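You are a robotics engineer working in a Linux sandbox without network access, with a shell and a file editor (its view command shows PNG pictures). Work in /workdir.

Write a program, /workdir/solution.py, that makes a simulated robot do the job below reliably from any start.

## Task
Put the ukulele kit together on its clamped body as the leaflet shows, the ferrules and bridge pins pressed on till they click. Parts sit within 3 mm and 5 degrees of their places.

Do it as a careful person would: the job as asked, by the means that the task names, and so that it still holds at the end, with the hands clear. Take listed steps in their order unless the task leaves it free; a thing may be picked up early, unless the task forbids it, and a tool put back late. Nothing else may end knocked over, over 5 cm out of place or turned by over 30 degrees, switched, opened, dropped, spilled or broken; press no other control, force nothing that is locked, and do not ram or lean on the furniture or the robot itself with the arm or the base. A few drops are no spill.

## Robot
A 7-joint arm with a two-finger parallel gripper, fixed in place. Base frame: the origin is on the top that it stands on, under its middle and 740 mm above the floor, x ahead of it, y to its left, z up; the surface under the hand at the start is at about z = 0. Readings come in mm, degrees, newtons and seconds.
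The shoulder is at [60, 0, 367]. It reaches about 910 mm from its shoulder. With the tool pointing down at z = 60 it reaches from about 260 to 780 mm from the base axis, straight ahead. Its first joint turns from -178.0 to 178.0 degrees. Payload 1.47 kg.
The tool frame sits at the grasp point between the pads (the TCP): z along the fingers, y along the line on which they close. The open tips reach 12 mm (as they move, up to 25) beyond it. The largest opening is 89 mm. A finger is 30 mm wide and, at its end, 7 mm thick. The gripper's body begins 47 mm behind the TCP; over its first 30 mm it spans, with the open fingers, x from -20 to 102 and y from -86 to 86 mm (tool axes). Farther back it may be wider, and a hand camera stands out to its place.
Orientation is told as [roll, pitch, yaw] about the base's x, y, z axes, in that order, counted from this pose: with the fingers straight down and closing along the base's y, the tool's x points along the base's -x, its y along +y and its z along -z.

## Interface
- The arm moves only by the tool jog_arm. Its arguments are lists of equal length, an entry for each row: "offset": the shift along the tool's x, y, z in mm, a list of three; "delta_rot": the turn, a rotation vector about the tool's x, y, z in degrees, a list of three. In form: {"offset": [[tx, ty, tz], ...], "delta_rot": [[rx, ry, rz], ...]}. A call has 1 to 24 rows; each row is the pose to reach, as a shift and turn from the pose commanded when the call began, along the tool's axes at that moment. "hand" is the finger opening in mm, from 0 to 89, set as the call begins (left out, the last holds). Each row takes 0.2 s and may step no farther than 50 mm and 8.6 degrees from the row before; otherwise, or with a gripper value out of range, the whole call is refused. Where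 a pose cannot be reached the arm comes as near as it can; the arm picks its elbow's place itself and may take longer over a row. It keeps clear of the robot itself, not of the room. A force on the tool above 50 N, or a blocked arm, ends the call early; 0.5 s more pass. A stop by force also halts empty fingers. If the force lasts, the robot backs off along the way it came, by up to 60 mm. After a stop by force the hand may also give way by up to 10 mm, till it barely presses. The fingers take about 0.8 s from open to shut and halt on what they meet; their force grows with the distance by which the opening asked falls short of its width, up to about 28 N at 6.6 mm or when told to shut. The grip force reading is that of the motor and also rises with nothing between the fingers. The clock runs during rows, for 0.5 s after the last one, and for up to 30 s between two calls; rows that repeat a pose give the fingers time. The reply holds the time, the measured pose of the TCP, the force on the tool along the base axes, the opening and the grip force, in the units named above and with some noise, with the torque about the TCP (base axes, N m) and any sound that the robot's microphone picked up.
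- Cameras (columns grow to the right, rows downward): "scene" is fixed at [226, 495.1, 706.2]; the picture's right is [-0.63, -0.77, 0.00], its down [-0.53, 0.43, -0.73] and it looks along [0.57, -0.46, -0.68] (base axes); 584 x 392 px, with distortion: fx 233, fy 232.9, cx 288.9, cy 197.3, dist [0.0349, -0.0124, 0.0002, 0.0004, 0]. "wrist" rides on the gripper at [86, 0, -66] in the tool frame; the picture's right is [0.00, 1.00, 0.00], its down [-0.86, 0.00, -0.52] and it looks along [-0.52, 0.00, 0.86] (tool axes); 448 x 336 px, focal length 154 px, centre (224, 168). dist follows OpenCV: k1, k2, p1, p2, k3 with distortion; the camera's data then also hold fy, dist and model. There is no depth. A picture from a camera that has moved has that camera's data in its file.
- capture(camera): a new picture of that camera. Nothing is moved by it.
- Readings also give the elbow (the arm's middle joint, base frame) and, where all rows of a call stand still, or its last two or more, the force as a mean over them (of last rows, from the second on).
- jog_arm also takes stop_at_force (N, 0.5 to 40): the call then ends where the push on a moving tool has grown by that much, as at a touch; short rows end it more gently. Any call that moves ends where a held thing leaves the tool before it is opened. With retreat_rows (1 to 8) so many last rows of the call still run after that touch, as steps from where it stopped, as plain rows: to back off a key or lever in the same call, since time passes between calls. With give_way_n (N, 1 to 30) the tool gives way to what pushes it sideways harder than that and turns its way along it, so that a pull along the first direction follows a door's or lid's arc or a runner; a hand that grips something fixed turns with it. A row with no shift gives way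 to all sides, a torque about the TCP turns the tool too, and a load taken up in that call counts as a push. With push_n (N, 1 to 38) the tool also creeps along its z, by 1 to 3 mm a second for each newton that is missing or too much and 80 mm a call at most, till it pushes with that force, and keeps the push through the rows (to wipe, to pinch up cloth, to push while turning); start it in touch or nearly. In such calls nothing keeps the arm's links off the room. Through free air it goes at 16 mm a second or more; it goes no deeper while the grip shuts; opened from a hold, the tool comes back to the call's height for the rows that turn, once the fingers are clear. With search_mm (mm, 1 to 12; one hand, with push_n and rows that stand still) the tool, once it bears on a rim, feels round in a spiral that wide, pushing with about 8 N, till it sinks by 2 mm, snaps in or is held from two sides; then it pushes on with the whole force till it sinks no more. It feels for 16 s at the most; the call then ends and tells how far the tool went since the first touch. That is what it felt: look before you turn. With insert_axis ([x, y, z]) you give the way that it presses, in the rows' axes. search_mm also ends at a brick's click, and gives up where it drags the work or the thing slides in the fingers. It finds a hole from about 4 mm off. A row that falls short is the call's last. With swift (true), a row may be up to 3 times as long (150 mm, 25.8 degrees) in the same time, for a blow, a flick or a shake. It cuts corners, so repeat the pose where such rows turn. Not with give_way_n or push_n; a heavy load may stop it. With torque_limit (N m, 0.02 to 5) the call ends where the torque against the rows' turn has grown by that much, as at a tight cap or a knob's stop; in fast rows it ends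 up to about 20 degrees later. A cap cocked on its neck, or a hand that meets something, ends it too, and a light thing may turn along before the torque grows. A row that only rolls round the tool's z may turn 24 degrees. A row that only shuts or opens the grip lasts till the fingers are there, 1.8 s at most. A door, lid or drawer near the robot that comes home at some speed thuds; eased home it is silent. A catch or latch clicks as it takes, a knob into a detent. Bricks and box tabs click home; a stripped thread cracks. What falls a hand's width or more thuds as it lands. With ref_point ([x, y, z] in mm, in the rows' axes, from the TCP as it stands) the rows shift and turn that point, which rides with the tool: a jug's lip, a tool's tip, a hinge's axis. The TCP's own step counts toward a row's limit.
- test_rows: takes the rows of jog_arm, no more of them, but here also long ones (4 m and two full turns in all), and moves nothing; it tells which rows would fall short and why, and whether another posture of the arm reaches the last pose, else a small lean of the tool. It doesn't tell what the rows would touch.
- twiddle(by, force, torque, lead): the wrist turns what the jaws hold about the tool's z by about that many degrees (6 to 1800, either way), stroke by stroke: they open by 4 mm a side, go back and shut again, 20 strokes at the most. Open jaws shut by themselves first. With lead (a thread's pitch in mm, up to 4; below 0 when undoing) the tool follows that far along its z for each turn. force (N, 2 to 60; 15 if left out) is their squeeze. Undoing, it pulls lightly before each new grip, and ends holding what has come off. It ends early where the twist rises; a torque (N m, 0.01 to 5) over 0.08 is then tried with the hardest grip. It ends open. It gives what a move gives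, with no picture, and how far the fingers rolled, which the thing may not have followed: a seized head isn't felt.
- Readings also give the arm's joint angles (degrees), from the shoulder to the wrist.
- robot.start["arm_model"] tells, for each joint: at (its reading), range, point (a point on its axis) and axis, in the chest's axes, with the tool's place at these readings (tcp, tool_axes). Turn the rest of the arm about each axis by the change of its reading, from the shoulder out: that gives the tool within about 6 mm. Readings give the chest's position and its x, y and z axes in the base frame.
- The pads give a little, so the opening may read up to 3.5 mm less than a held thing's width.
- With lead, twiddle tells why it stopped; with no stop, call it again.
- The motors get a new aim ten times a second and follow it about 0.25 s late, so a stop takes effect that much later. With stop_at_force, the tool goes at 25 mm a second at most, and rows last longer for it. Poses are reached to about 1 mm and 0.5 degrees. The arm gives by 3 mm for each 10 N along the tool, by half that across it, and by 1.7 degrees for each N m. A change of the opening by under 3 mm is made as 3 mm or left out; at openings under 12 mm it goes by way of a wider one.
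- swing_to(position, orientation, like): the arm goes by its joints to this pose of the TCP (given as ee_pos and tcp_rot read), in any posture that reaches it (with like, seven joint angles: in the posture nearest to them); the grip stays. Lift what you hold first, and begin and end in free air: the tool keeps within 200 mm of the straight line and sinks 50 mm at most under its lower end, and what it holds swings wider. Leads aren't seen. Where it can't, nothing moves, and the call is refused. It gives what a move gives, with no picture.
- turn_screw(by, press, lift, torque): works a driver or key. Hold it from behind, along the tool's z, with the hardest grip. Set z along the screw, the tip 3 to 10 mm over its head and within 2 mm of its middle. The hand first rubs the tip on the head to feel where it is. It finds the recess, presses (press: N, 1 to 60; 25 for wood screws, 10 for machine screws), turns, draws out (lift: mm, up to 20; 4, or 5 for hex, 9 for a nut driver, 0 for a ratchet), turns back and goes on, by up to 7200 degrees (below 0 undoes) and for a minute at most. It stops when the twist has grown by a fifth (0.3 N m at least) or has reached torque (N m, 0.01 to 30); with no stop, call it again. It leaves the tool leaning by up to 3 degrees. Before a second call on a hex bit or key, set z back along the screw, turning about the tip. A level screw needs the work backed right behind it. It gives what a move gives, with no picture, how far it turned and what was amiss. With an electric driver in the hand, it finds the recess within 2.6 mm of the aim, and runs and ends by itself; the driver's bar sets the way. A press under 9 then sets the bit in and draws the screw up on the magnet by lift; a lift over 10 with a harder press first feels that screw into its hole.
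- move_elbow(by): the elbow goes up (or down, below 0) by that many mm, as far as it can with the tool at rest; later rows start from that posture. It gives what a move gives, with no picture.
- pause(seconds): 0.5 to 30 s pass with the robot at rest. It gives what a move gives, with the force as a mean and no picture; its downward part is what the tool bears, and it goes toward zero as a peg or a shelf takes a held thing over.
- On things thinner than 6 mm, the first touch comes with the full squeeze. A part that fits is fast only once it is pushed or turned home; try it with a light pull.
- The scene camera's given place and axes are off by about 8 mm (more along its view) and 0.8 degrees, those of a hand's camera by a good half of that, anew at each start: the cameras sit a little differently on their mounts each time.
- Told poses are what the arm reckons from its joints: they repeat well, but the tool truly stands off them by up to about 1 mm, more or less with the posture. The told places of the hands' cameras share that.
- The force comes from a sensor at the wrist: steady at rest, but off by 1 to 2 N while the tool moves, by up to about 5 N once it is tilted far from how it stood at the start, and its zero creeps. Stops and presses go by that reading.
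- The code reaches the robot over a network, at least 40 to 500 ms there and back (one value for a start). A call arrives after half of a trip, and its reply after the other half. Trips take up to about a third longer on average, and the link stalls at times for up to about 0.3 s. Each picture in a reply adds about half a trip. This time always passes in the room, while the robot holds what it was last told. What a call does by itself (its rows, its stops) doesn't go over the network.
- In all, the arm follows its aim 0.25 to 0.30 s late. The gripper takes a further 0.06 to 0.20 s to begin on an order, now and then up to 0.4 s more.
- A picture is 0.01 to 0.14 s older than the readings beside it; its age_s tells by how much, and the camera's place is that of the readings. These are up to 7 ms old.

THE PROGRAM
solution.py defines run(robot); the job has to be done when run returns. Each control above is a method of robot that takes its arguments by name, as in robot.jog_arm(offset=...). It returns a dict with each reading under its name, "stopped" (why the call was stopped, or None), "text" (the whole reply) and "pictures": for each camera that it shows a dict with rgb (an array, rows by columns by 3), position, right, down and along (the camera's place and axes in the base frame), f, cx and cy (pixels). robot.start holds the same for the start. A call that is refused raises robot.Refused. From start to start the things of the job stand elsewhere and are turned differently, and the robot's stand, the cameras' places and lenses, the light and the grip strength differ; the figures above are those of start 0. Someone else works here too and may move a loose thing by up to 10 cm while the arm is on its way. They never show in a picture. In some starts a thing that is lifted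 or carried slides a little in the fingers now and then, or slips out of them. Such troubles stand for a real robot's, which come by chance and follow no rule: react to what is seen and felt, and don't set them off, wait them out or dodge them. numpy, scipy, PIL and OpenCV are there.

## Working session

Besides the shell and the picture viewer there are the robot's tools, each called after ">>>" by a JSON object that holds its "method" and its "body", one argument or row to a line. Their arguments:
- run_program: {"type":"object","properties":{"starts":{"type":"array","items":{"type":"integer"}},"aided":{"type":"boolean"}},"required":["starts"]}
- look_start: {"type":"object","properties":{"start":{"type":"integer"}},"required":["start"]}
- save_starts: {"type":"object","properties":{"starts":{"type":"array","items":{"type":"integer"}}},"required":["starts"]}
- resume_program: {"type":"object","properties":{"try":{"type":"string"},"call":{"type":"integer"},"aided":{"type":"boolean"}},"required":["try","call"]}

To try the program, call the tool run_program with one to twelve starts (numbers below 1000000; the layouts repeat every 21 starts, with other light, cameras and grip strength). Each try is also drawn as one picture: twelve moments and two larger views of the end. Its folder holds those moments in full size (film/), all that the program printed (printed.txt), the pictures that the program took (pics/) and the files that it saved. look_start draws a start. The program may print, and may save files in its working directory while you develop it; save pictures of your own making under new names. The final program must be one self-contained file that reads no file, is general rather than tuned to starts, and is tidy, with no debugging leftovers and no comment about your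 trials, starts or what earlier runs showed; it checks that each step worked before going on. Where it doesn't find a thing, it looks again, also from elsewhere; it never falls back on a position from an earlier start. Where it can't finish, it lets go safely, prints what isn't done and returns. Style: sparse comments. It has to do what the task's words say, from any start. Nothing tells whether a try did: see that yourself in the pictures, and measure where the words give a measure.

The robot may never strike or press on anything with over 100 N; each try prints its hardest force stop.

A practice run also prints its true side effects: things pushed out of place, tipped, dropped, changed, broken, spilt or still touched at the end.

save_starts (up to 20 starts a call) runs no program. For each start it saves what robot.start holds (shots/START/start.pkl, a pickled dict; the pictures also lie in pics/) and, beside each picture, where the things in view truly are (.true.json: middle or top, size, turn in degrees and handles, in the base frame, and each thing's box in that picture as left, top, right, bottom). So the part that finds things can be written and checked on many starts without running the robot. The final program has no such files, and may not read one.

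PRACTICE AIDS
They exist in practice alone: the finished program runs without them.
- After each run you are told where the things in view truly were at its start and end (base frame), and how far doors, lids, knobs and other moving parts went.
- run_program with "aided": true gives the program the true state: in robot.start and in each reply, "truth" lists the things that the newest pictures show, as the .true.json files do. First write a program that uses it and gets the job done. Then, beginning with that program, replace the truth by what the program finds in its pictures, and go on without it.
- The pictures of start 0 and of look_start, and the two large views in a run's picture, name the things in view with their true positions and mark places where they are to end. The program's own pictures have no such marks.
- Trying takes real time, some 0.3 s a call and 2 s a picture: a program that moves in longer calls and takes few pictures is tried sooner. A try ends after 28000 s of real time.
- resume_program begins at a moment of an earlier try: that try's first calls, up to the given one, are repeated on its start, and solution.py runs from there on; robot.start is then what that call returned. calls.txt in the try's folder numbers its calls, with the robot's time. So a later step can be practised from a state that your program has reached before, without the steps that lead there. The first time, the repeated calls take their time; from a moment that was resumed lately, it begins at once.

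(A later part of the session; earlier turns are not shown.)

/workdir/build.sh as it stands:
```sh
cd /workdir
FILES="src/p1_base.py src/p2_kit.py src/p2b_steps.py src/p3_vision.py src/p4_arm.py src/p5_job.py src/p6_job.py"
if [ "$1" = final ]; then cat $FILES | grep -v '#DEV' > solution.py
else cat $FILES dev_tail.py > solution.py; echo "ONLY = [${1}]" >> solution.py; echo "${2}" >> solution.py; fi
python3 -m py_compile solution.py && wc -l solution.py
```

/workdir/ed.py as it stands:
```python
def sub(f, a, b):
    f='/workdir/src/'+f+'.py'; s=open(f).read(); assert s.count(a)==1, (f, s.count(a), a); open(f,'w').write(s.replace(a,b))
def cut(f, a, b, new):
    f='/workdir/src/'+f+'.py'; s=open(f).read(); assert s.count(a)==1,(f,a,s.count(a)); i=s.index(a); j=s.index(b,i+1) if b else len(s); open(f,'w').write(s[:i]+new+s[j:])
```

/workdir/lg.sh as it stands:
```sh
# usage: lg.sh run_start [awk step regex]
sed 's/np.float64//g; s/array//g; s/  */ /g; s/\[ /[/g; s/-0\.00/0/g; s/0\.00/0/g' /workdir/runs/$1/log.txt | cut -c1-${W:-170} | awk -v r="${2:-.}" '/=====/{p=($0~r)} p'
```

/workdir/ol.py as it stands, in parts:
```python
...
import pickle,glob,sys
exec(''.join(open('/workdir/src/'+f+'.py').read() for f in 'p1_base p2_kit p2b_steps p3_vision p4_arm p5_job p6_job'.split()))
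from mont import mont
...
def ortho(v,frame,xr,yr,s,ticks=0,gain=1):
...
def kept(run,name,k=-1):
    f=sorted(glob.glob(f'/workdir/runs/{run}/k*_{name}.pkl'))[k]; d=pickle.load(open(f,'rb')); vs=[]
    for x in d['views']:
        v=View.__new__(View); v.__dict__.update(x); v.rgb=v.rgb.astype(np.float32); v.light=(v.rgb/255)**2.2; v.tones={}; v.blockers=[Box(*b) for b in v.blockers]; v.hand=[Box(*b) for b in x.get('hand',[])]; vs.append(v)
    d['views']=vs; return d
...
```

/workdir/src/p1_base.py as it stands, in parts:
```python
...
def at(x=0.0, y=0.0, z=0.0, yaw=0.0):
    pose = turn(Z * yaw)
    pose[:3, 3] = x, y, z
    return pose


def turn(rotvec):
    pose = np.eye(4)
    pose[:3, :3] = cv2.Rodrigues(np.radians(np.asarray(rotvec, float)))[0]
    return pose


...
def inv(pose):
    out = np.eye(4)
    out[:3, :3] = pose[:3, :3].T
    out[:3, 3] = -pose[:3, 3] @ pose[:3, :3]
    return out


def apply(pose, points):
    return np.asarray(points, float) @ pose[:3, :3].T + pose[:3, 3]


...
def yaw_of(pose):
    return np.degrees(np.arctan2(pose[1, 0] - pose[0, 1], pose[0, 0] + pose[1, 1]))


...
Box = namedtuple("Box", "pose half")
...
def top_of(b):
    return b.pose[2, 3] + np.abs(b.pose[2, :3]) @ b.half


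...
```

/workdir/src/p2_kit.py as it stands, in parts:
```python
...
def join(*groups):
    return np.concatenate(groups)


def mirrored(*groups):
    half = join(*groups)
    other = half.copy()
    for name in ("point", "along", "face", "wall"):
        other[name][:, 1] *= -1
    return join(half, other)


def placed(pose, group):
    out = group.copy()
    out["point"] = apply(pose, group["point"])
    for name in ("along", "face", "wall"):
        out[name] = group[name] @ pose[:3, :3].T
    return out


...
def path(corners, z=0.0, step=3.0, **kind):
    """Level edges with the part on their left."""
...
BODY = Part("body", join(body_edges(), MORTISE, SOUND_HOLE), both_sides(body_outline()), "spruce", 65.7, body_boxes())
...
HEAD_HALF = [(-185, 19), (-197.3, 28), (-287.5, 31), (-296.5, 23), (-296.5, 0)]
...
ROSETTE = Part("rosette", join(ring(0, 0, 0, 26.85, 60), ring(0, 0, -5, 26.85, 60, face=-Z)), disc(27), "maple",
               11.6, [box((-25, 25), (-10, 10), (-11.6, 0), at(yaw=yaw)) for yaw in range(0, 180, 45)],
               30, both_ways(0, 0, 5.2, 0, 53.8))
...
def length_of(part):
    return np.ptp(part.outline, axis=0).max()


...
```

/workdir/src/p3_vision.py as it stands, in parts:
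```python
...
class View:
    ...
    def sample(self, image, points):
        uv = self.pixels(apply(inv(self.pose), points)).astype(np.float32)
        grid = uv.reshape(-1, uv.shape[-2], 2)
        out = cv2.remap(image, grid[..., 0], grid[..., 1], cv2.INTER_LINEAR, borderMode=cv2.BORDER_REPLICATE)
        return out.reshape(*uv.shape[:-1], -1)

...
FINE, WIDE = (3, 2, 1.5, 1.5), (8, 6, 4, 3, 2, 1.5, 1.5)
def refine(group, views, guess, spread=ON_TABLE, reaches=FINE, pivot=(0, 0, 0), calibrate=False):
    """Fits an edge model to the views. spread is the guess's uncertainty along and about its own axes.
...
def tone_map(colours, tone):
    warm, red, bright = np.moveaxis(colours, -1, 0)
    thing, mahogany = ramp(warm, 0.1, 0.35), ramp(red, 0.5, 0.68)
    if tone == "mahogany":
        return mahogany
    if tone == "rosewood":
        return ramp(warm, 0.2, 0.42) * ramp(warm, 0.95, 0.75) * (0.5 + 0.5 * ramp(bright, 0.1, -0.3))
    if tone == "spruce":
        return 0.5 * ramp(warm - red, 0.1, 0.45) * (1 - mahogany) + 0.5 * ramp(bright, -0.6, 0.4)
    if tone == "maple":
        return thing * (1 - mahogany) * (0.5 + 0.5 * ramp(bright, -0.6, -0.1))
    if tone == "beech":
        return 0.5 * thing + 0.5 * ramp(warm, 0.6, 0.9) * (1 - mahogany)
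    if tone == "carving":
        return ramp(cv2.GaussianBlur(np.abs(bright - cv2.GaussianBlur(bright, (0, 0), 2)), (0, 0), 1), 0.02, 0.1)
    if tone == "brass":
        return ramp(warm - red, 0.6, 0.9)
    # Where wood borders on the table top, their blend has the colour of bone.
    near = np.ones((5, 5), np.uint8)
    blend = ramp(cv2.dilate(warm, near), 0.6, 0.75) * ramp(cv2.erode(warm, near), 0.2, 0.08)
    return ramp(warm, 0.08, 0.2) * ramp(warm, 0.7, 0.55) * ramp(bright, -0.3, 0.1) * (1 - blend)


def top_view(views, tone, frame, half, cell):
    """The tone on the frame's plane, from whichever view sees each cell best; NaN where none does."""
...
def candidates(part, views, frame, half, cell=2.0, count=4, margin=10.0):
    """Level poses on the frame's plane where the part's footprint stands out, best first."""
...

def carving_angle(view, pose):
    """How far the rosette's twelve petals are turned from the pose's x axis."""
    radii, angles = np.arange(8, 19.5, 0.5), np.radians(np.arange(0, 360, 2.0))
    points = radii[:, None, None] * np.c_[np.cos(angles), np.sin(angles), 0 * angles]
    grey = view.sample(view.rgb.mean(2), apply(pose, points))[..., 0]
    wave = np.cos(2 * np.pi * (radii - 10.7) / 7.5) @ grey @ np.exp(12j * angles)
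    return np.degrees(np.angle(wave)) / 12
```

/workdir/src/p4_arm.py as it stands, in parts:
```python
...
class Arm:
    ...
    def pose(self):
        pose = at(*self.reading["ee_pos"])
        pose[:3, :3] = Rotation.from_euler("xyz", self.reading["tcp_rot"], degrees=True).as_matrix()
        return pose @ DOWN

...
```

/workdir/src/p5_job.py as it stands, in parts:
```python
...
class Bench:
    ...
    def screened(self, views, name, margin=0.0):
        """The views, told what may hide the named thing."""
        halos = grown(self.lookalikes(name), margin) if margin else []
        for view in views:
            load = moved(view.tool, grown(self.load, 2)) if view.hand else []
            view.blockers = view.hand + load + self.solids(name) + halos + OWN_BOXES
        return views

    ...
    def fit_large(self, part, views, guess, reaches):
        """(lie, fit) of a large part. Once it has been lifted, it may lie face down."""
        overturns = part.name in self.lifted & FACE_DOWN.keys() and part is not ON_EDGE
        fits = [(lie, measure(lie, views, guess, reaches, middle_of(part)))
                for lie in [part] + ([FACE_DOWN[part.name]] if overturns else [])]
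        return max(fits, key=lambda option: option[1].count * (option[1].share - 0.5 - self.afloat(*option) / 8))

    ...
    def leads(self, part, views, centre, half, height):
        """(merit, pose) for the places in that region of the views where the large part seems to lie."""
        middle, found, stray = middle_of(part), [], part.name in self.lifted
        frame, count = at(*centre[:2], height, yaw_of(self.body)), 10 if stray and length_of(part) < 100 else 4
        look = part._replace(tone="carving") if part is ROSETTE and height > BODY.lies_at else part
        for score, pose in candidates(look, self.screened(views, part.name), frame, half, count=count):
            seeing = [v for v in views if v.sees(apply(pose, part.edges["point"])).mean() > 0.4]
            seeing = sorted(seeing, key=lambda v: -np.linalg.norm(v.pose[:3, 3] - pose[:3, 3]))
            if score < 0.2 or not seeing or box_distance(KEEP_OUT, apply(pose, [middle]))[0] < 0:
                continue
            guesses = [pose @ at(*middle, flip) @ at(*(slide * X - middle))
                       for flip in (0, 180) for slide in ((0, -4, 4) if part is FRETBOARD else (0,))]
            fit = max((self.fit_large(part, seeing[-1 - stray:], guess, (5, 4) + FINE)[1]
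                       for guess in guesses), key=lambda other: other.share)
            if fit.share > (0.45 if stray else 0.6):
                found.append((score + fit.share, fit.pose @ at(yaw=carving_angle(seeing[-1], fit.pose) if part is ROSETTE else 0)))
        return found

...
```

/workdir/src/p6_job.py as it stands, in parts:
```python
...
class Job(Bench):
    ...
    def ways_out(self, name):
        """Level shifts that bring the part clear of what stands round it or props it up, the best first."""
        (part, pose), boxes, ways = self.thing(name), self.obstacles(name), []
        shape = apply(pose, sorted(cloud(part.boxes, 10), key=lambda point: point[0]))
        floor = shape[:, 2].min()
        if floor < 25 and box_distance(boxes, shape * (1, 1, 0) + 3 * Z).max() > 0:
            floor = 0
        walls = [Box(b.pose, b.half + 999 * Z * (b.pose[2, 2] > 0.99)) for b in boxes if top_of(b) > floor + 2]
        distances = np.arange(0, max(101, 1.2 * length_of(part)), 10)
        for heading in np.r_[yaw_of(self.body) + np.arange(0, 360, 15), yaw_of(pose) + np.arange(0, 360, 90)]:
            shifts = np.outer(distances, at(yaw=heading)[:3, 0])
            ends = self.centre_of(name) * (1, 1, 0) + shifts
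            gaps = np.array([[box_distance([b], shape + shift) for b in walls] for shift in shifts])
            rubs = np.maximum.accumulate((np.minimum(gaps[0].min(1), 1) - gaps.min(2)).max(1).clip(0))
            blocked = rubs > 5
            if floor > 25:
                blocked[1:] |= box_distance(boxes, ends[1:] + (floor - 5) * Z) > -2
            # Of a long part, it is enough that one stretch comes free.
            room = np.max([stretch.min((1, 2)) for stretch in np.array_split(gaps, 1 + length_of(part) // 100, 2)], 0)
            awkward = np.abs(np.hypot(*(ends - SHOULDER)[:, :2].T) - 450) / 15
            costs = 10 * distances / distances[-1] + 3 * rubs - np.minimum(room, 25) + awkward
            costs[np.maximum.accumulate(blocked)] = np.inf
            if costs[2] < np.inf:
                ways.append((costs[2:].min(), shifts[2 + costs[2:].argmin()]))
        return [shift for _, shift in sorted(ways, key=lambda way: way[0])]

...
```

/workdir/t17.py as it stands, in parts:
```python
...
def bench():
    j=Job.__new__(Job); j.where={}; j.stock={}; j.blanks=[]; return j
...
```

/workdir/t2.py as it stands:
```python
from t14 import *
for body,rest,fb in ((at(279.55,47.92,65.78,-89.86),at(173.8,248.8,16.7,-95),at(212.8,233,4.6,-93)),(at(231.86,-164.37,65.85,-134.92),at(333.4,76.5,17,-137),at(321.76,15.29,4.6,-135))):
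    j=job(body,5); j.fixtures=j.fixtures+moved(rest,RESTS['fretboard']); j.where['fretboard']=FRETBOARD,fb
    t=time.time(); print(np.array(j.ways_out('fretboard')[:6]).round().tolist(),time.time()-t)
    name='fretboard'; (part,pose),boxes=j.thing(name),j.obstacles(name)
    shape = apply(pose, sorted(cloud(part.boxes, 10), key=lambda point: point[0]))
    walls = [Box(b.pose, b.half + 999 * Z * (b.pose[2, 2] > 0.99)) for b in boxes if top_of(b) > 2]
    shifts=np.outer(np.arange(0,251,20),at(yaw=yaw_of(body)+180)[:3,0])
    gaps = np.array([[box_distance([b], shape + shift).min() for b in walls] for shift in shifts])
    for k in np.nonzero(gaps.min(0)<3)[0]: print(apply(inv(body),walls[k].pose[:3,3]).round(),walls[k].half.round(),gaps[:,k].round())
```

```bash
cd /workdir; cat > e1.py <<'E'
from ed import *
sub('p6_job','''        walls = [Box(b.pose, b.half + 999 * Z * (b.pose[2, 2] > 0.99)) for b in boxes if top_of(b) > floor + 2]
''','''        around = [b for b in boxes if top_of(b) > floor + 2]
        walls = [Box(b.pose, b.half + 999 * Z * (b.pose[2, 2] > 0.99)) for b in around]
        low = np.array([2 * b.pose[2, 3] - top_of(b) < shape[:, 2].max() + 2 for b in around])
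''')
sub('p6_job','''            rubs = np.maximum.accumulate((np.minimum(gaps[0].min(1), 1) - gaps.min(2)).max(1).clip(0))
            blocked = rubs > 5
''','''            rubs = (low * (np.minimum(gaps[0].min(1), 1) - gaps.min(2))).max(1).clip(0) / (4.5 + length_of(part) / 30)
            blocked = rubs > 1
''')
sub('p6_job','''+ 3 * rubs - np.minimum(room, 25)''','''+ 15 * np.maximum.accumulate(rubs) - np.minimum(room, 25)''')
E
python3 e1.py; python3 t2.py | grep '^\[\['; grep -n "def top_of" -A3 src/p1_base.py
```

```text
[[9.0, 180.0, 0.0], [-0.0, 170.0, 0.0], [5.0, 19.0, 0.0], [-5.0, 19.0, 0.0], [0.0, -20.0, 0.0], [-1.0, -20.0, 0.0]] 1.115476131439209
[[156.0, 156.0, 0.0], [155.0, 156.0, 0.0], [-29.0, 106.0, 0.0], [10.0, 17.0, 0.0], [-116.0, 31.0, 0.0], [-17.0, 10.0, 0.0]] 1.1165435314178467
133:def top_of(b):
134-    return b.pose[2, 3] + np.abs(b.pose[2, :3]) @ b.half
135-
136-
```

```bash
cd /workdir; cat > e1.py <<'E'
from ed import *
cut('p3_vision','def carving_angle(view, pose):',None,'''def petals(radius, angle):
    """The rosette's carving, as a wave with twelve periods round it."""
    return np.cos(2 * np.pi * (radius - 10.7) / 7.5) * np.exp(12j * angle) * (radius >= 8) * (radius < 19.5)


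def carving_angle(view, pose):
    """How far the rosette's petals are turned from the pose's x axis."""
    radii, angles = np.arange(8, 19.5, 0.5)[:, None], np.radians(np.arange(0, 360, 2.0))
    grey = view.sample(view.rgb.mean(2), apply(pose, radii[..., None] * np.c_[np.cos(angles), np.sin(angles), 0 * angles]))
    return np.degrees(np.angle(np.sum(grey[..., 0] * petals(radii, angles)))) / 12


def carving_lead(views, frame, half, cell=1.5):
    """(score, pose) of the place on the frame's plane that looks most like the rosette's carving."""
    x, y = np.meshgrid(*[np.arange(-14, 15) * cell] * 2)
    wave = petals(np.hypot(x, y), np.arctan2(y, x))
    greys = [np.nan_to_num(top_view([view], "grey", frame, half, cell)) for view in views]
    score = np.max([np.hypot(cv2.filter2D(grey, -1, wave.real), cv2.filter2D(grey, -1, wave.imag)) for grey in greys], 0)
    row, column = np.unravel_index(score.argmax(), score.shape)
    return min(6 * score.max() / np.abs(wave).sum(), 0.9), frame @ at(column * cell - half[0], row * cell - half[1])
''')
sub('p3_vision','''    if tone == "carving":
''','''    if tone == "grey":
        return bright
    if tone == "carving":
''')
sub('p5_job','''        for score, pose in candidates(look, self.screened(views, part.name), frame, half, count=count):
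''','''        rough = candidates(look, self.screened(views, part.name), frame, half, count=count)
        for score, pose in rough + ([carving_lead(views, frame, half)] if stray and part is ROSETTE else []):
''')
E
python3 e1.py; cat > t2.py <<'E'
from t17 import *
for run,k in (('040_start17',0),('040_start17',1),('040_start16',0),('040_start10',0),('040_start19',0),('040_start19',1),('040_start15',0),('040_start4',0)):
    d=kept(run,'largerosette',k); j=bench(); j.lifted={'rosette'}; j.screened=lambda v,n,m=0:v; j.where['body']=BODY,at(0,0,-100); j.fixtures=[]; c=d['centre']
    print(run,[(round(float(s),2),p[:3,3].round().tolist()) for s,p in (carving_lead(d['views'],at(*c[:2],h),(154,154)) for h in (11.6,22.6,78.6))])
# face up or down
for k in range(1,6):
    d=kept('040_start19','facerosette',k)
    for g in (d['pose'],at(*d['pose'][:2,3],11.6)):
        lie,fit=j.fit_large(ROSETTE,d['views'],g,(6,4)+FINE); print(lie is ROSETTE,round(fit.share,2),fit.pose[:3,3],end=' | ')
    print()
d=kept('035_start'+sorted(glob.glob('runs/035_*'))[0].split('start')[1],'rosette_done'); print(carving_angle(d['views'][-1],d['seat']))
E
python3 t2.py
```

```text
040_start17 [(0.35, [292.0, 7.0, 12.0]), (0.39, [277.0, -149.0, 23.0]), (0.57, [283.0, -147.0, 79.0])]
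040_start17 [(0.21, [227.0, -162.0, 12.0]), (0.22, [229.0, -162.0, 23.0]), (0.27, [346.0, 7.0, 79.0])]
040_start16 [(0.36, [333.0, -280.0, 12.0]), (0.33, [336.0, -280.0, 23.0]), (0.28, [352.0, -280.0, 79.0])]
040_start10 [(0.36, [533.0, 108.0, 12.0]), (0.55, [533.0, 110.0, 23.0]), (0.85, [530.0, 119.0, 79.0])]
040_start19 [(0.34, [214.0, 160.0, 12.0]), (0.35, [219.0, 175.0, 23.0]), (0.41, [250.0, 187.0, 79.0])]
040_start19 [(0.54, [410.0, -367.0, 12.0]), (0.39, [411.0, -366.0, 23.0]), (0.22, [335.0, -297.0, 79.0])]
040_start15 [(0.24, [563.0, 237.0, 12.0]), (0.18, [563.0, 236.0, 23.0]), (0.21, [512.0, 81.0, 79.0])]
040_start4 [(0.18, [341.0, 454.0, 12.0]), (0.19, [317.0, 460.0, 23.0]), (0.22, [291.0, 369.0, 79.0])]
True 1.0 [ 410.6  -366.9    11.88] | True 1.0 [ 410.29 -367.45   11.16] | 
True 0.97 [ 457.49 -306.58   12.29] | True 0.98 [ 457.17 -307.12   11.54] | 
True 0.96 [ 420.58 -173.96   12.21] | True 0.98 [ 420.47 -174.62   11.43] | 
True 0.97 [ 453.53 -302.75   11.76] | True 0.98 [ 453.22 -303.24   11.08] | 
True 0.98 [ 430.87 -177.17   12.02] | True 0.98 [ 430.74 -177.83   11.24] | 
0.21136983532960105
```

```bash
cd /workdir; sh build.sh '"neck","fretboard"' 'DROPS.update({k:"carry" for k in ONLY}); ATTEMPTS=4; DEV["short"]=1; DEV["go on"]=1'
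```

```text
2331 solution.py
```

>>> {"method": "run_program", "body": {
  "starts": [1,3,6,8,11,15,17,19],
  "aided": true
}}

```text
start 1: the program ran to its end; ended at 517 s after 248 calls; force stops 0; side effects: none; picture: runs/041_start1/film.png
truly, at the start (base frame, mm): ukulele neck middle [661.0, 104.0, 31.0], turned -141.0 degrees; fretboard middle [244.0, 131.0, 15.0], turned -124.0 degrees; bridge middle [429.0, 299.0, 5.0], turned -47.0 degrees; carved rosette middle [578.0, 287.0, 6.0], turned -171.0 degrees; bone nut middle [171.0, -396.0, 18.0], turned -58.0 degrees; bone saddle middle [191.0, -428.0, 19.0], turned -58.0 degrees; neck rest middle [658.0, 102.0, 14.0], turned -141.0 degrees; leaflet middle [681.0, -168.0, 133.0], turned -133.0 degrees
truly, at the end (base frame, mm): ukulele neck middle [453.0, 57.0, 51.0], turned -135.0 degrees; fretboard middle [402.0, 7.0, 69.0], turned -135.0 degrees; bridge middle [429.0, 299.0, 5.0], turned -47.0 degrees; carved rosette middle [578.0, 287.0, 6.0], turned -171.0 degrees; bone nut middle [171.0, -396.0, 18.0], turned -58.0 degrees; bone saddle middle [191.0, -428.0, 19.0], turned -58.0 degrees; fretboard rest middle [245.0, 133.0, 6.0], turned -124.0 degrees; leaflet middle [681.0, -168.0, 133.0], turned -133.0 degrees; neck rest middle [658.0, 102.0, 14.0], turned -141.0 degrees
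neck - it slipped out of the fingers
fretboard - it slipped out of the fingers
Not done: ferrule 1, ferrule 2, ferrule 3, ferrule 4, nut, rosette, bridge, bridge pin 1, bridge pin 2, bridge pin 3, bridge pin 4, saddle.

start 3: the program ran to its end; ended at 378 s after 225 calls; force stops 0; side effects: none; picture: runs/041_start3/film.png
truly, at the start (base frame, mm): ukulele neck middle [365.0, 373.0, 31.0], turned -89.0 degrees; fretboard middle [189.0, 250.0, 15.0], turned -94.0 degrees; bridge middle [51.0, 444.0, 5.0], turned -18.0 degrees; carved rosette middle [143.0, 438.0, 6.0], turned -57.0 degrees; bone nut middle [425.0, -268.0, 18.0], turned -25.0 degrees; bone saddle middle [459.0, -284.0, 19.0], turned -25.0 degrees; brass ferrule middle [364.0, -218.0, 18.0], turned -115.0 degrees; brass ferrule middle [347.0, -254.0, 18.0], turned -115.0 degrees; brass ferrule middle [397.0, -233.0, 18.0], turned -115.0 degrees; brass ferrule middle [380.0, -269.0, 18.0], turned -115.0 degrees; leaflet middle [585.0, 216.0, 133.0], turned -85.0 degrees; neck rest middle [365.0, 370.0, 14.0], turned -89.0 degrees
truly, at the end (base frame, mm): ukulele neck middle [400.0, 278.0, 23.0], turned -99.0 degrees; fretboard middle [189.0, 250.0, 15.0], turned -94.0 degrees; bridge middle [51.0, 444.0, 5.0], turned -18.0 degrees; carved rosette middle [143.0, 438.0, 6.0], turned -57.0 degrees; bone nut middle [425.0, -268.0, 18.0], turned -25.0 degrees; bone saddle middle [459.0, -284.0, 19.0], turned -25.0 degrees; brass ferrule middle [364.0, -218.0, 18.0], turned -115.0 degrees; brass ferrule middle [347.0, -254.0, 18.0], turned -115.0 degrees; brass ferrule middle [397.0, -233.0, 18.0], turned -115.0 degrees; brass ferrule middle [380.0, -269.0, 18.0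], turned -115.0 degrees; leaflet middle [585.0, 216.0, 133.0], turned -85.0 degrees; fretboard rest middle [189.0, 252.0, 6.0], turned -94.0 degrees; neck rest middle [366.0, 370.0, 14.0], turned -89.0 degrees
neck - it slipped out of the fingers
neck - the neck is not where it was
neck - the neck was not found
neck - the neck was not found
FAILED neck the neck was not found
Not done: ferrule 1, ferrule 2, ferrule 3, ferrule 4, nut, rosette, bridge, bridge pin 1, bridge pin 2, bridge pin 3, bridge pin 4, saddle.

start 6: the program ran to its end; ended at 419 s after 259 calls; force stops 0; side effects: none; picture: runs/041_start6/film.png
truly, at the start (base frame, mm): ukulele neck middle [371.0, 512.0, 31.0], turned -88.0 degrees; fretboard middle [183.0, 358.0, 15.0], turned -86.0 degrees; bridge middle [96.0, 535.0, 5.0], turned 16.0 degrees; carved rosette middle [196.0, 582.0, 6.0], turned -104.0 degrees; bone nut middle [450.0, -109.0, 18.0], turned 3.0 degrees; bone saddle middle [488.0, -108.0, 19.0], turned 3.0 degrees; bridge pin middle [298.0, -96.0, 14.0], turned -87.0 degrees; brass ferrule middle [373.0, -93.0, 18.0], turned -87.0 degrees; bridge pin middle [299.0, -136.0, 14.0], turned -87.0 degrees; brass ferrule middle [375.0, -133.0, 18.0], turned -87.0 degrees; bridge pin middle [334.0, -94.0, 14.0], turned -87.0 degrees; brass ferrule middle [409.0, -91.0, 18.0], turned -87.0 degrees; bridge pin middle [335.0, -134.0, 14.0], turned -87.0 degrees; brass ferrule middle [411.0, -131.0, 18.0], turned -87.0 degrees; leaflet middle [571.0, 322.0, 133.0], turned -92.0 degrees; parts holder middle [392.0, -112.0, 8.0], turned -87.0 degrees
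truly, at the end (base frame, mm): ukulele neck middle [280.0, 360.0, 51.0], turned -90.0 degrees; fretboard middle [280.0, 289.0, 69.0], turned -90.0 degrees; bridge middle [96.0, 535.0, 5.0], turned 16.0 degrees; carved rosette middle [196.0, 582.0, 6.0], turned -104.0 degrees; bone nut middle [450.0, -109.0, 18.0], turned 3.0 degrees; bone saddle middle [488.0, -108.0, 19.0], turned 3.0 degrees; brass ferrule middle [373.0, -93.0, 18.0], turned -87.0 degrees; brass ferrule middle [375.0, -133.0, 18.0], turned -87.0 degrees; brass ferrule middle [409.0, -91.0, 18.0], turned -87.0 degrees; brass ferrule middle [411.0, -131.0, 18.0], turned -87.0 degrees; fretboard rest middle [183.0, 359.0, 6.0], turned -86.0 degrees; leaflet middle [571.0, 322.0, 133.0], turned -92.0 degrees; neck rest middle [371.0, 510.0, 14.0], turned -88.0 degrees
neck - it slipped out of the fingers
fretboard - it slipped out of the fingers
Not done: ferrule 1, ferrule 2, ferrule 3, ferrule 4, nut, rosette, bridge, bridge pin 1, bridge pin 2, bridge pin 3, bridge pin 4, saddle.

start 8: the program ran to its end; ended at 303 s after 165 calls; force stops 0; side effects: none; picture: runs/041_start8/film.png
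truly, at the start (base frame, mm): ukulele neck middle [395.0, 526.0, 31.0], turned -92.0 degrees; fretboard middle [127.0, 379.0, 15.0], turned -94.0 degrees; bridge middle [143.0, 561.0, 5.0], turned -30.0 degrees; carved rosette middle [230.0, 633.0, 6.0], turned -124.0 degrees; bone nut middle [454.0, -109.0, 18.0], turned -4.0 degrees; bone saddle middle [492.0, -111.0, 19.0], turned -4.0 degrees; brass ferrule middle [380.0, -83.0, 18.0], turned -94.0 degrees; brass ferrule middle [377.0, -123.0, 18.0], turned -94.0 degrees; brass ferrule middle [415.0, -86.0, 18.0], turned -94.0 degrees; brass ferrule middle [413.0, -126.0, 18.0], turned -94.0 degrees; neck rest middle [395.0, 523.0, 14.0], turned -92.0 degrees
truly, at the end (base frame, mm): ukulele neck middle [434.0, 414.0, 23.0], turned -99.0 degrees; fretboard middle [127.0, 379.0, 15.0], turned -94.0 degrees; bridge middle [143.0, 561.0, 5.0], turned -30.0 degrees; carved rosette middle [230.0, 633.0, 6.0], turned -124.0 degrees; bone nut middle [454.0, -109.0, 18.0], turned -4.0 degrees; bone saddle middle [492.0, -111.0, 19.0], turned -4.0 degrees; leaflet middle [595.0, 332.0, 133.0], turned -95.0 degrees; fretboard rest middle [127.0, 380.0, 6.0], turned -94.0 degrees; neck rest middle [395.0, 523.0, 14.0], turned -92.0 degrees; parts holder middle [396.0, -105.0, 8.0], turned -94.0 degrees
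neck - it slipped out of the fingers
neck - the neck was not found
neck - the neck was not found
neck - the neck was not found
FAILED neck the neck was not found
Not done: ferrule 1, ferrule 2, ferrule 3, ferrule 4, nut, rosette, bridge, bridge pin 1, bridge pin 2, bridge pin 3, bridge pin 4, saddle.

start 11: the program ran to its end; ended at 369 s after 199 calls; force stops 0; side effects: none; picture: runs/041_start11/film.png
truly, at the start (base frame, mm): ukulele neck middle [465.0, -474.0, 31.0], turned 133.0 degrees; fretboard middle [531.0, -153.0, 15.0], turned 128.0 degrees; bridge middle [688.0, -286.0, 5.0], turned -99.0 degrees; carved rosette middle [727.0, -451.0, 6.0], turned 117.0 degrees; bone nut middle [180.0, 68.0, 18.0], turned -137.0 degrees; bone saddle middle [152.0, 42.0, 19.0], turned -137.0 degrees; bridge pin middle [304.0, 157.0, 14.0], turned 133.0 degrees; bridge pin middle [277.0, 186.0, 14.0], turned 133.0 degrees; bridge pin middle [278.0, 132.0, 14.0], turned 133.0 degrees; parts holder middle [222.0, 107.0, 8.0], turned 133.0 degrees
truly, at the end (base frame, mm): ukulele neck middle [411.0, -406.0, 27.0], turned 130.0 degrees; fretboard middle [531.0, -153.0, 15.0], turned 128.0 degrees; bridge middle [688.0, -286.0, 5.0], turned -99.0 degrees; carved rosette middle [727.0, -451.0, 6.0], turned 117.0 degrees; bone nut middle [180.0, 68.0, 18.0], turned -137.0 degrees; bone saddle middle [152.0, 42.0, 19.0], turned -137.0 degrees; neck rest middle [463.0, -472.0, 14.0], turned 133.0 degrees; leaflet middle [200.0, -485.0, 133.0], turned 138.0 degrees
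neck - it slipped out of the fingers
neck - the neck was not found
neck - the neck was not found
neck - the neck was not found
FAILED neck the neck was not found
Not done: ferrule 1, ferrule 2, ferrule 3, ferrule 4, nut, rosette, bridge, bridge pin 1, bridge pin 2, bridge pin 3, bridge pin 4, saddle.

start 15: the program ran to its end; ended at 258 s after 141 calls; force stops 0; side effects: none; picture: runs/041_start15/film.png
truly, at the start (base frame, mm): ukulele neck middle [652.0, 115.0, 31.0], turned -134.0 degrees; fretboard middle [360.0, 163.0, 15.0], turned -101.0 degrees; bridge middle [505.0, 272.0, 5.0], turned -72.0 degrees; carved rosette middle [577.0, 235.0, 6.0], turned -132.0 degrees; bone nut middle [220.0, -361.0, 18.0], turned -37.0 degrees; bone saddle middle [251.0, -384.0, 19.0], turned -37.0 degrees; brass ferrule middle [171.0, -299.0, 18.0], turned -127.0 degrees; brass ferrule middle [147.0, -331.0, 18.0], turned -127.0 degrees; brass ferrule middle [200.0, -321.0, 18.0], turned -127.0 degrees; brass ferrule middle [176.0, -353.0, 18.0], turned -127.0 degrees; leaflet middle [566.0, -248.0, 133.0], turned -133.0 degrees; parts holder middle [174.0, -326.0, 8.0], turned -127.0 degrees
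truly, at the end (base frame, mm): ukulele neck middle [605.0, -6.0, 23.0], turned -159.0 degrees; fretboard middle [360.0, 163.0, 15.0], turned -101.0 degrees; bridge middle [505.0, 272.0, 5.0], turned -72.0 degrees; carved rosette middle [577.0, 235.0, 6.0], turned -132.0 degrees; bone nut middle [220.0, -361.0, 18.0], turned -37.0 degrees; bone saddle middle [251.0, -384.0, 19.0], turned -37.0 degrees; leaflet middle [566.0, -248.0, 133.0], turned -133.0 degrees; neck rest middle [650.0, 113.0, 14.0], turned -134.0 degrees
neck - it slipped out of the fingers
neck - the neck was not found
neck - the neck was not found
neck - the neck was not found
FAILED neck the neck was not found
Not done: ferrule 1, ferrule 2, ferrule 3, ferrule 4, nut, rosette, bridge, bridge pin 1, bridge pin 2, bridge pin 3, bridge pin 4, saddle.

start 17: the program ran to its end; ended at 1058 s after 487 calls; force stops 1, the hardest at 50 N; side effects: none; picture: runs/041_start17/film.png
truly, at the start (base frame, mm): ukulele neck middle [561.0, 24.0, 31.0], turned -128.0 degrees; fretboard middle [333.0, 76.0, 15.0], turned -137.0 degrees; bridge middle [318.0, 214.0, 5.0], turned -40.0 degrees; carved rosette middle [440.0, 200.0, 6.0], turned -157.0 degrees; bone nut middle [105.0, -429.0, 18.0], turned -53.0 degrees; bone saddle middle [128.0, -459.0, 19.0], turned -53.0 degrees; brass ferrule middle [75.0, -356.0, 18.0], turned -143.0 degrees; brass ferrule middle [43.0, -380.0, 18.0], turned -143.0 degrees; brass ferrule middle [97.0, -385.0, 18.0], turned -143.0 degrees; brass ferrule middle [65.0, -409.0, 18.0], turned -143.0 degrees; neck rest middle [559.0, 22.0, 14.0], turned -128.0 degrees; leaflet middle [497.0, -335.0, 133.0], turned -130.0 degrees
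truly, at the end (base frame, mm): ukulele neck middle [384.0, -15.0, 51.0], turned -136.0 degrees; fretboard middle [454.0, 147.0, 3.0], turned -136.0 degrees; bridge middle [318.0, 214.0, 5.0], turned -40.0 degrees; carved rosette middle [439.0, 212.0, 6.0], turned -148.0 degrees; bone nut middle [105.0, -429.0, 18.0], turned -53.0 degrees; bone saddle middle [128.0, -459.0, 19.0], turned -53.0 degrees; brass ferrule middle [75.0, -356.0, 18.0], turned -143.0 degrees; brass ferrule middle [43.0, -380.0, 18.0], turned -143.0 degrees; brass ferrule middle [97.0, -385.0, 18.0], turned -143.0 degrees; brass ferrule middle [65.0, -409.0, 18.0], turned -143.0 degrees; fretboard rest middle [372.0, 126.0, 6.0], turned -133.0 degrees; neck rest middle [559.0, 22.0, 14.0], turned -128.0 degrees
neck - it slipped out of the fingers
fretboard - it slipped out of the fingers
fretboard - the fingers did not get hold of the fretboard
fretboard - the fingers did not get hold of the fretboard
fretboard - the fretboard is not where it was
FAILED fretboard the fretboard is not where it was
Not done: ferrule 1, ferrule 2, ferrule 3, ferrule 4, nut, rosette, bridge, bridge pin 1, bridge pin 2, bridge pin 3, bridge pin 4, saddle.

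start 19: the program ran to its end; ended at 1936 s after 1024 calls; force stops 0; side effects: none; picture: runs/041_start19/film.png
truly, at the start (base frame, mm): ukulele neck middle [395.0, 390.0, 31.0], turned -93.0 degrees; fretboard middle [174.0, 249.0, 15.0], turned -95.0 degrees; bridge middle [62.0, 357.0, 5.0], turned 29.0 degrees; carved rosette middle [204.0, 477.0, 6.0], turned -110.0 degrees; bone saddle middle [315.0, -289.0, 19.0], turned -23.0 degrees; mug middle [620.0, -390.0, 48.0], turned 0.0 degrees; parts holder middle [226.0, -251.0, 8.0], turned -113.0 degrees
truly, at the end (base frame, mm): ukulele neck middle [279.0, 261.0, 51.0], turned -90.0 degrees; fretboard middle [280.0, 189.0, 69.0], turned -90.0 degrees; bridge middle [62.0, 357.0, 5.0], turned 29.0 degrees; carved rosette middle [182.0, 579.0, 6.0], turned -63.0 degrees; fretboard rest middle [166.0, 252.0, 6.0], turned -88.0 degrees; neck rest middle [395.0, 388.0, 14.0], turned -93.0 degrees; leaflet middle [602.0, 226.0, 133.0], turned -92.0 degrees
neck - it slipped out of the fingers
fretboard - it slipped out of the fingers
fretboard - the fingers did not get hold of the fretboard
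fretboard - the fretboard is not where it was
Not done: ferrule 1, ferrule 2, ferrule 3, ferrule 4, nut, rosette, bridge, bridge pin 1, bridge pin 2, bridge pin 3, bridge pin 4, saddle.
```

```bash
cd /workdir; cat > t2.py <<'E'
from t17 import *
rows=[]
for s in (3,8,11,15):
    d=kept(f'041_start{s}','largeneck',0); ims=[v.rgb[:,:,::-1].astype(np.uint8) for v in d['views']]
    d=kept(f'041_start{s}','largeneck',1); ims+=[d['views'][0].rgb[:,:,::-1].astype(np.uint8)]
    rows.append(np.hstack(ims)[:300])
cv2.imwrite('v/a.png',np.vstack(rows))
E
python3 t2.py; for s in 1 3 6 8 11 15 17 19; do W=120 sh lg.sh 041_start$s '= neck' | grep 'DEV\|face\|source' | head -6; echo; done
```

```text
source 0.94 0.9 595 [-0.32 0.42 0.27 0 0 0.03] [552.36 15.68 46.10]
DEV drop carry [633.10 81.60 136.00]
face 1.58 True False 0.91 533 [554.33 18.73 45.87] -145 0.0
source 0.95 0.91 595 [-0.02 0.57 0.29 0 0 -0.01] [554.67 18.27 46.16]

source 0.93 0.8 618 [-0.11 0.27 0.34 0 0 0.04] [367.29 233.83 45.88]
DEV drop carry [302.00 253.70 136.50]
face 1.02 True False 0.44 510 [361.40 125.45 57.15] -101 2.68
face 0.96 True False 0.39 543 [407.13 333.59 43.21] 82 0.0
face 0.65 True False 0.4 547 [337.85 -11.08 110.75] -98 0.0
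face 0.99 True False 0.41 513 [371.31 127.44 30.04] -100 0.0

source 0.93 0.84 582 [-0.50 -0.29 0.15 0 0 0.06] [374.68 372.26 45.76]
DEV drop carry [335.30 418.00 140.40]
face 1.57 True False 0.85 385 [362.71 314.81 41.16] -82 27.47
source 0.87 0.81 520 [-0.10 0.80 0.11 -0.39 0.13 -0.05] [363.45 315.02 40.90]

source 0.92 0.71 560 [-0.21 0.76 0.29 0 0 0.05] [390.74 386.58 46.13]
DEV drop carry [325.60 394.80 139.10]
face 0.95 True False 0.27 518 [397.06 269.08 29.07] -101 0.0
face 0.93 True False 0.3 501 [399.91 254.81 46.72] -100 0.0
face 0.94 True False 0.26 502 [389.23 263.42 47.74] -101 0.0
face 0.91 True False 0.32 517 [400 273.48 33.63] -102 0.0

source 0.91 0.84 406 [0.10 -0.35 -0.26 0 0 -0.11] [370.92 -370.80 46.18]
DEV drop carry [457.30 -318.70 137.70]
face 0.97 True False 0.3 564 [345.31 -273.23 52.20] 124 0.0
face 0.82 True False 0.31 568 [538.12 -534.96 56.36] -53 0.0
face 0.96 True False 0.41 567 [335.61 -289.21 36.41] 127 0.0
face 0.84 True False 0.44 485 [538.76 -534.53 43.60] -50 34.37

source 0.91 0.74 594 [-0.09 0.08 -0.13 0 0 0.06] [555.99 12.84 45.90]
DEV drop carry [508.70 50.60 137.90]

source 0.91 0.64 618 [-0.02 -0.49 -0.37 0 0 -0.04] [474.93 -86.22 46.14]
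DEV drop carry [538.50 -3.40 138.40]
face 1.21 True False 0.84 405 [460.60 -67.13 46.21] -125 22.06
source 0.83 0.36 457 [0.39 0.57 0.75 -0.32 -0.15 0.13] [460.58 -67.59 47.13]

source 0.94 0.83 626 [0.26 0.31 -0.21 0 0 0.07] [387.61 250.22 45.56]
DEV drop carry [370.30 328.30 138.20]
face 1.09 True False 0.68 417 [355.23 217.62 54.67] -88 6.56
face 0.85 True False 0.37 492 [354.11 146.00 48.78] -89 0.0
face 0.83 True False 0.38 494 [347.79 376.46 42.65] 93 0.0
face 1.22 True False 0.82 434 [352.96 224.04 46.60] -88 5.31
```

View /workdir/v/a.png

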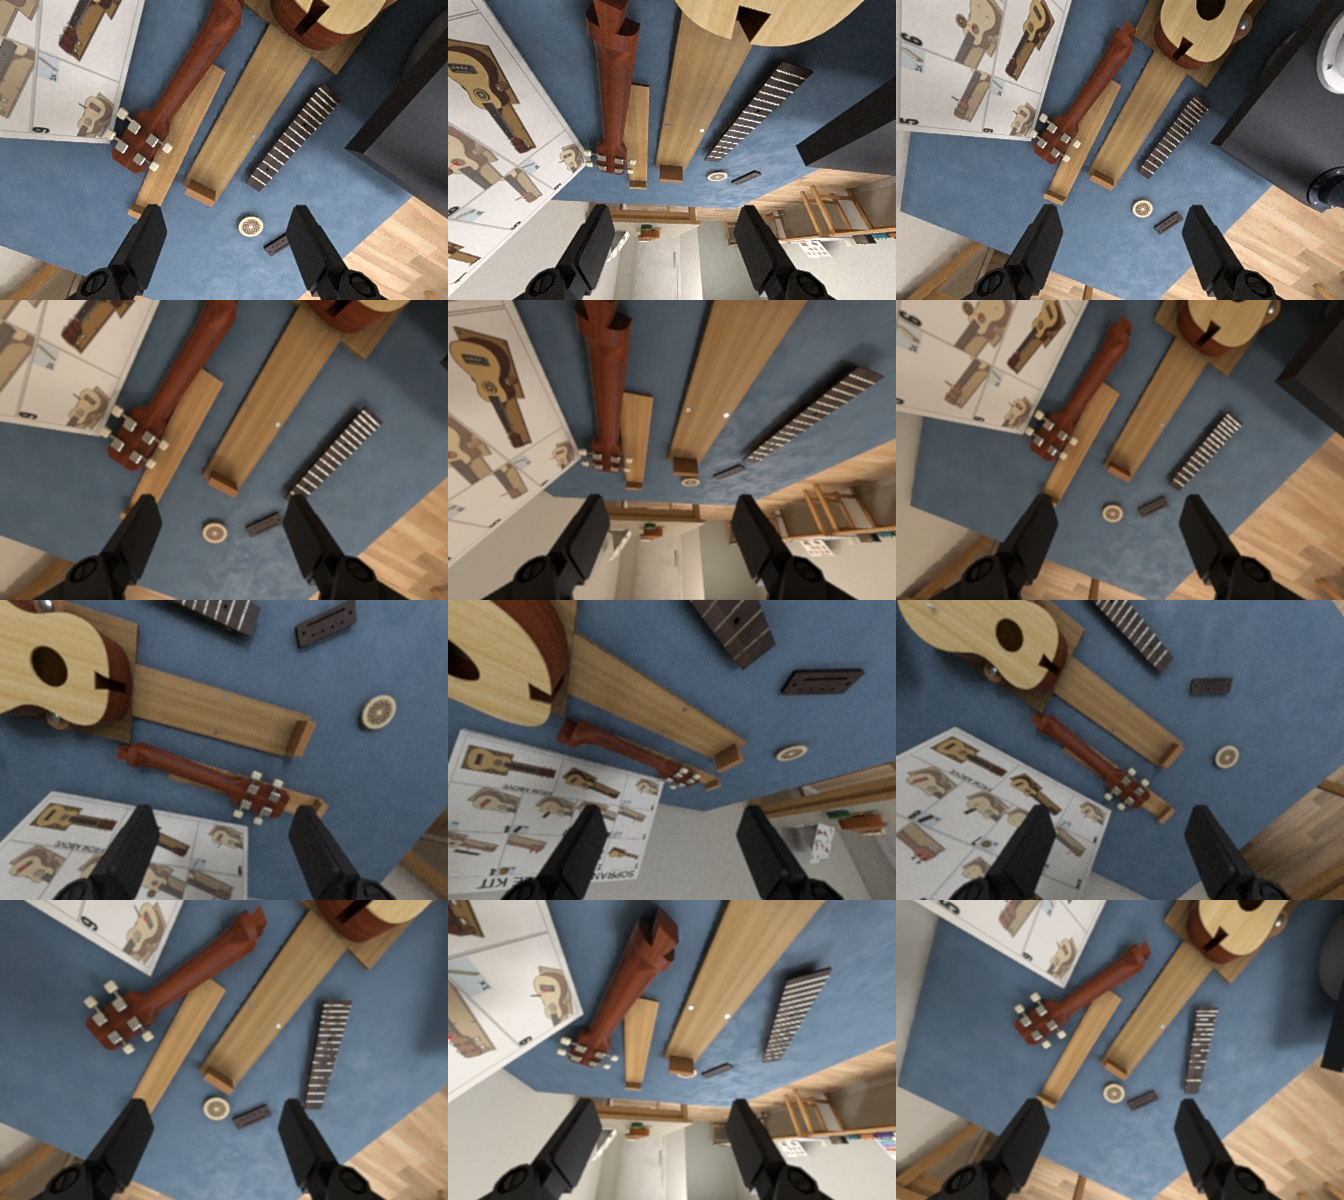

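```bash
cd /workdir; cat > t2.py <<'E'
from t17 import *
over=at(z=-40)@turn(X*180)@turn(Y*-1.53)
print(apply(over,[(-26.3,0,3),(-221.5,0,8.2),(-263,0,8.2),(0,0,-40)]))
HB=mirrored(path(HEAD_HALF,-20,2.5,face=-Z))
grp=placed(over,join(HB,mirrored(path(HEAD_HALF,-7,2.5)),mirrored(path([(0, 21.5), (-178, 17.4)]))))
vs=kept('041_start15','largeneck',0)['views']+kept('041_start15','largeneck',1)['views']
g=at(605,-6,42.3,-159)@at(140)
f=refine(grp,vs,g,(8,8,1,.3,.3,3),WIDE,(-140,0,0)); print(f.share,f.count,f.pose[:3,3],yaw_of(f.pose))
P=f.pose@over
ims=[]
for v,z in ((vs[0],-22),(vs[0],-40),(vs[1],-40),(vs[3],-40)):
    print(apply(inv(P),v.pose[:3,3]).round())
    ims.append(ortho(v,P@at(z=z),(-310,40),(-60,60),3.6,10,1.4))
cv2.imwrite('v/a.png',np.vstack(ims))
pickle.dump(P,open('neckdown.pkl','wb'))
E
python3 t2.py
```

```text
[[ -26.37   -0.    -42.3 ]
 [-221.64   -0.    -42.28]
 [-263.13   -0.    -41.17]
 [   1.07    0.     -0.01]]
0.5769230769230769 676 [483.3  -61.33  36.67] -157.79097826134446
[ -92.   85. -293.]
[ -92.   85. -293.]
[  65.  -26. -205.]
[ 111.  -61. -261.]
```

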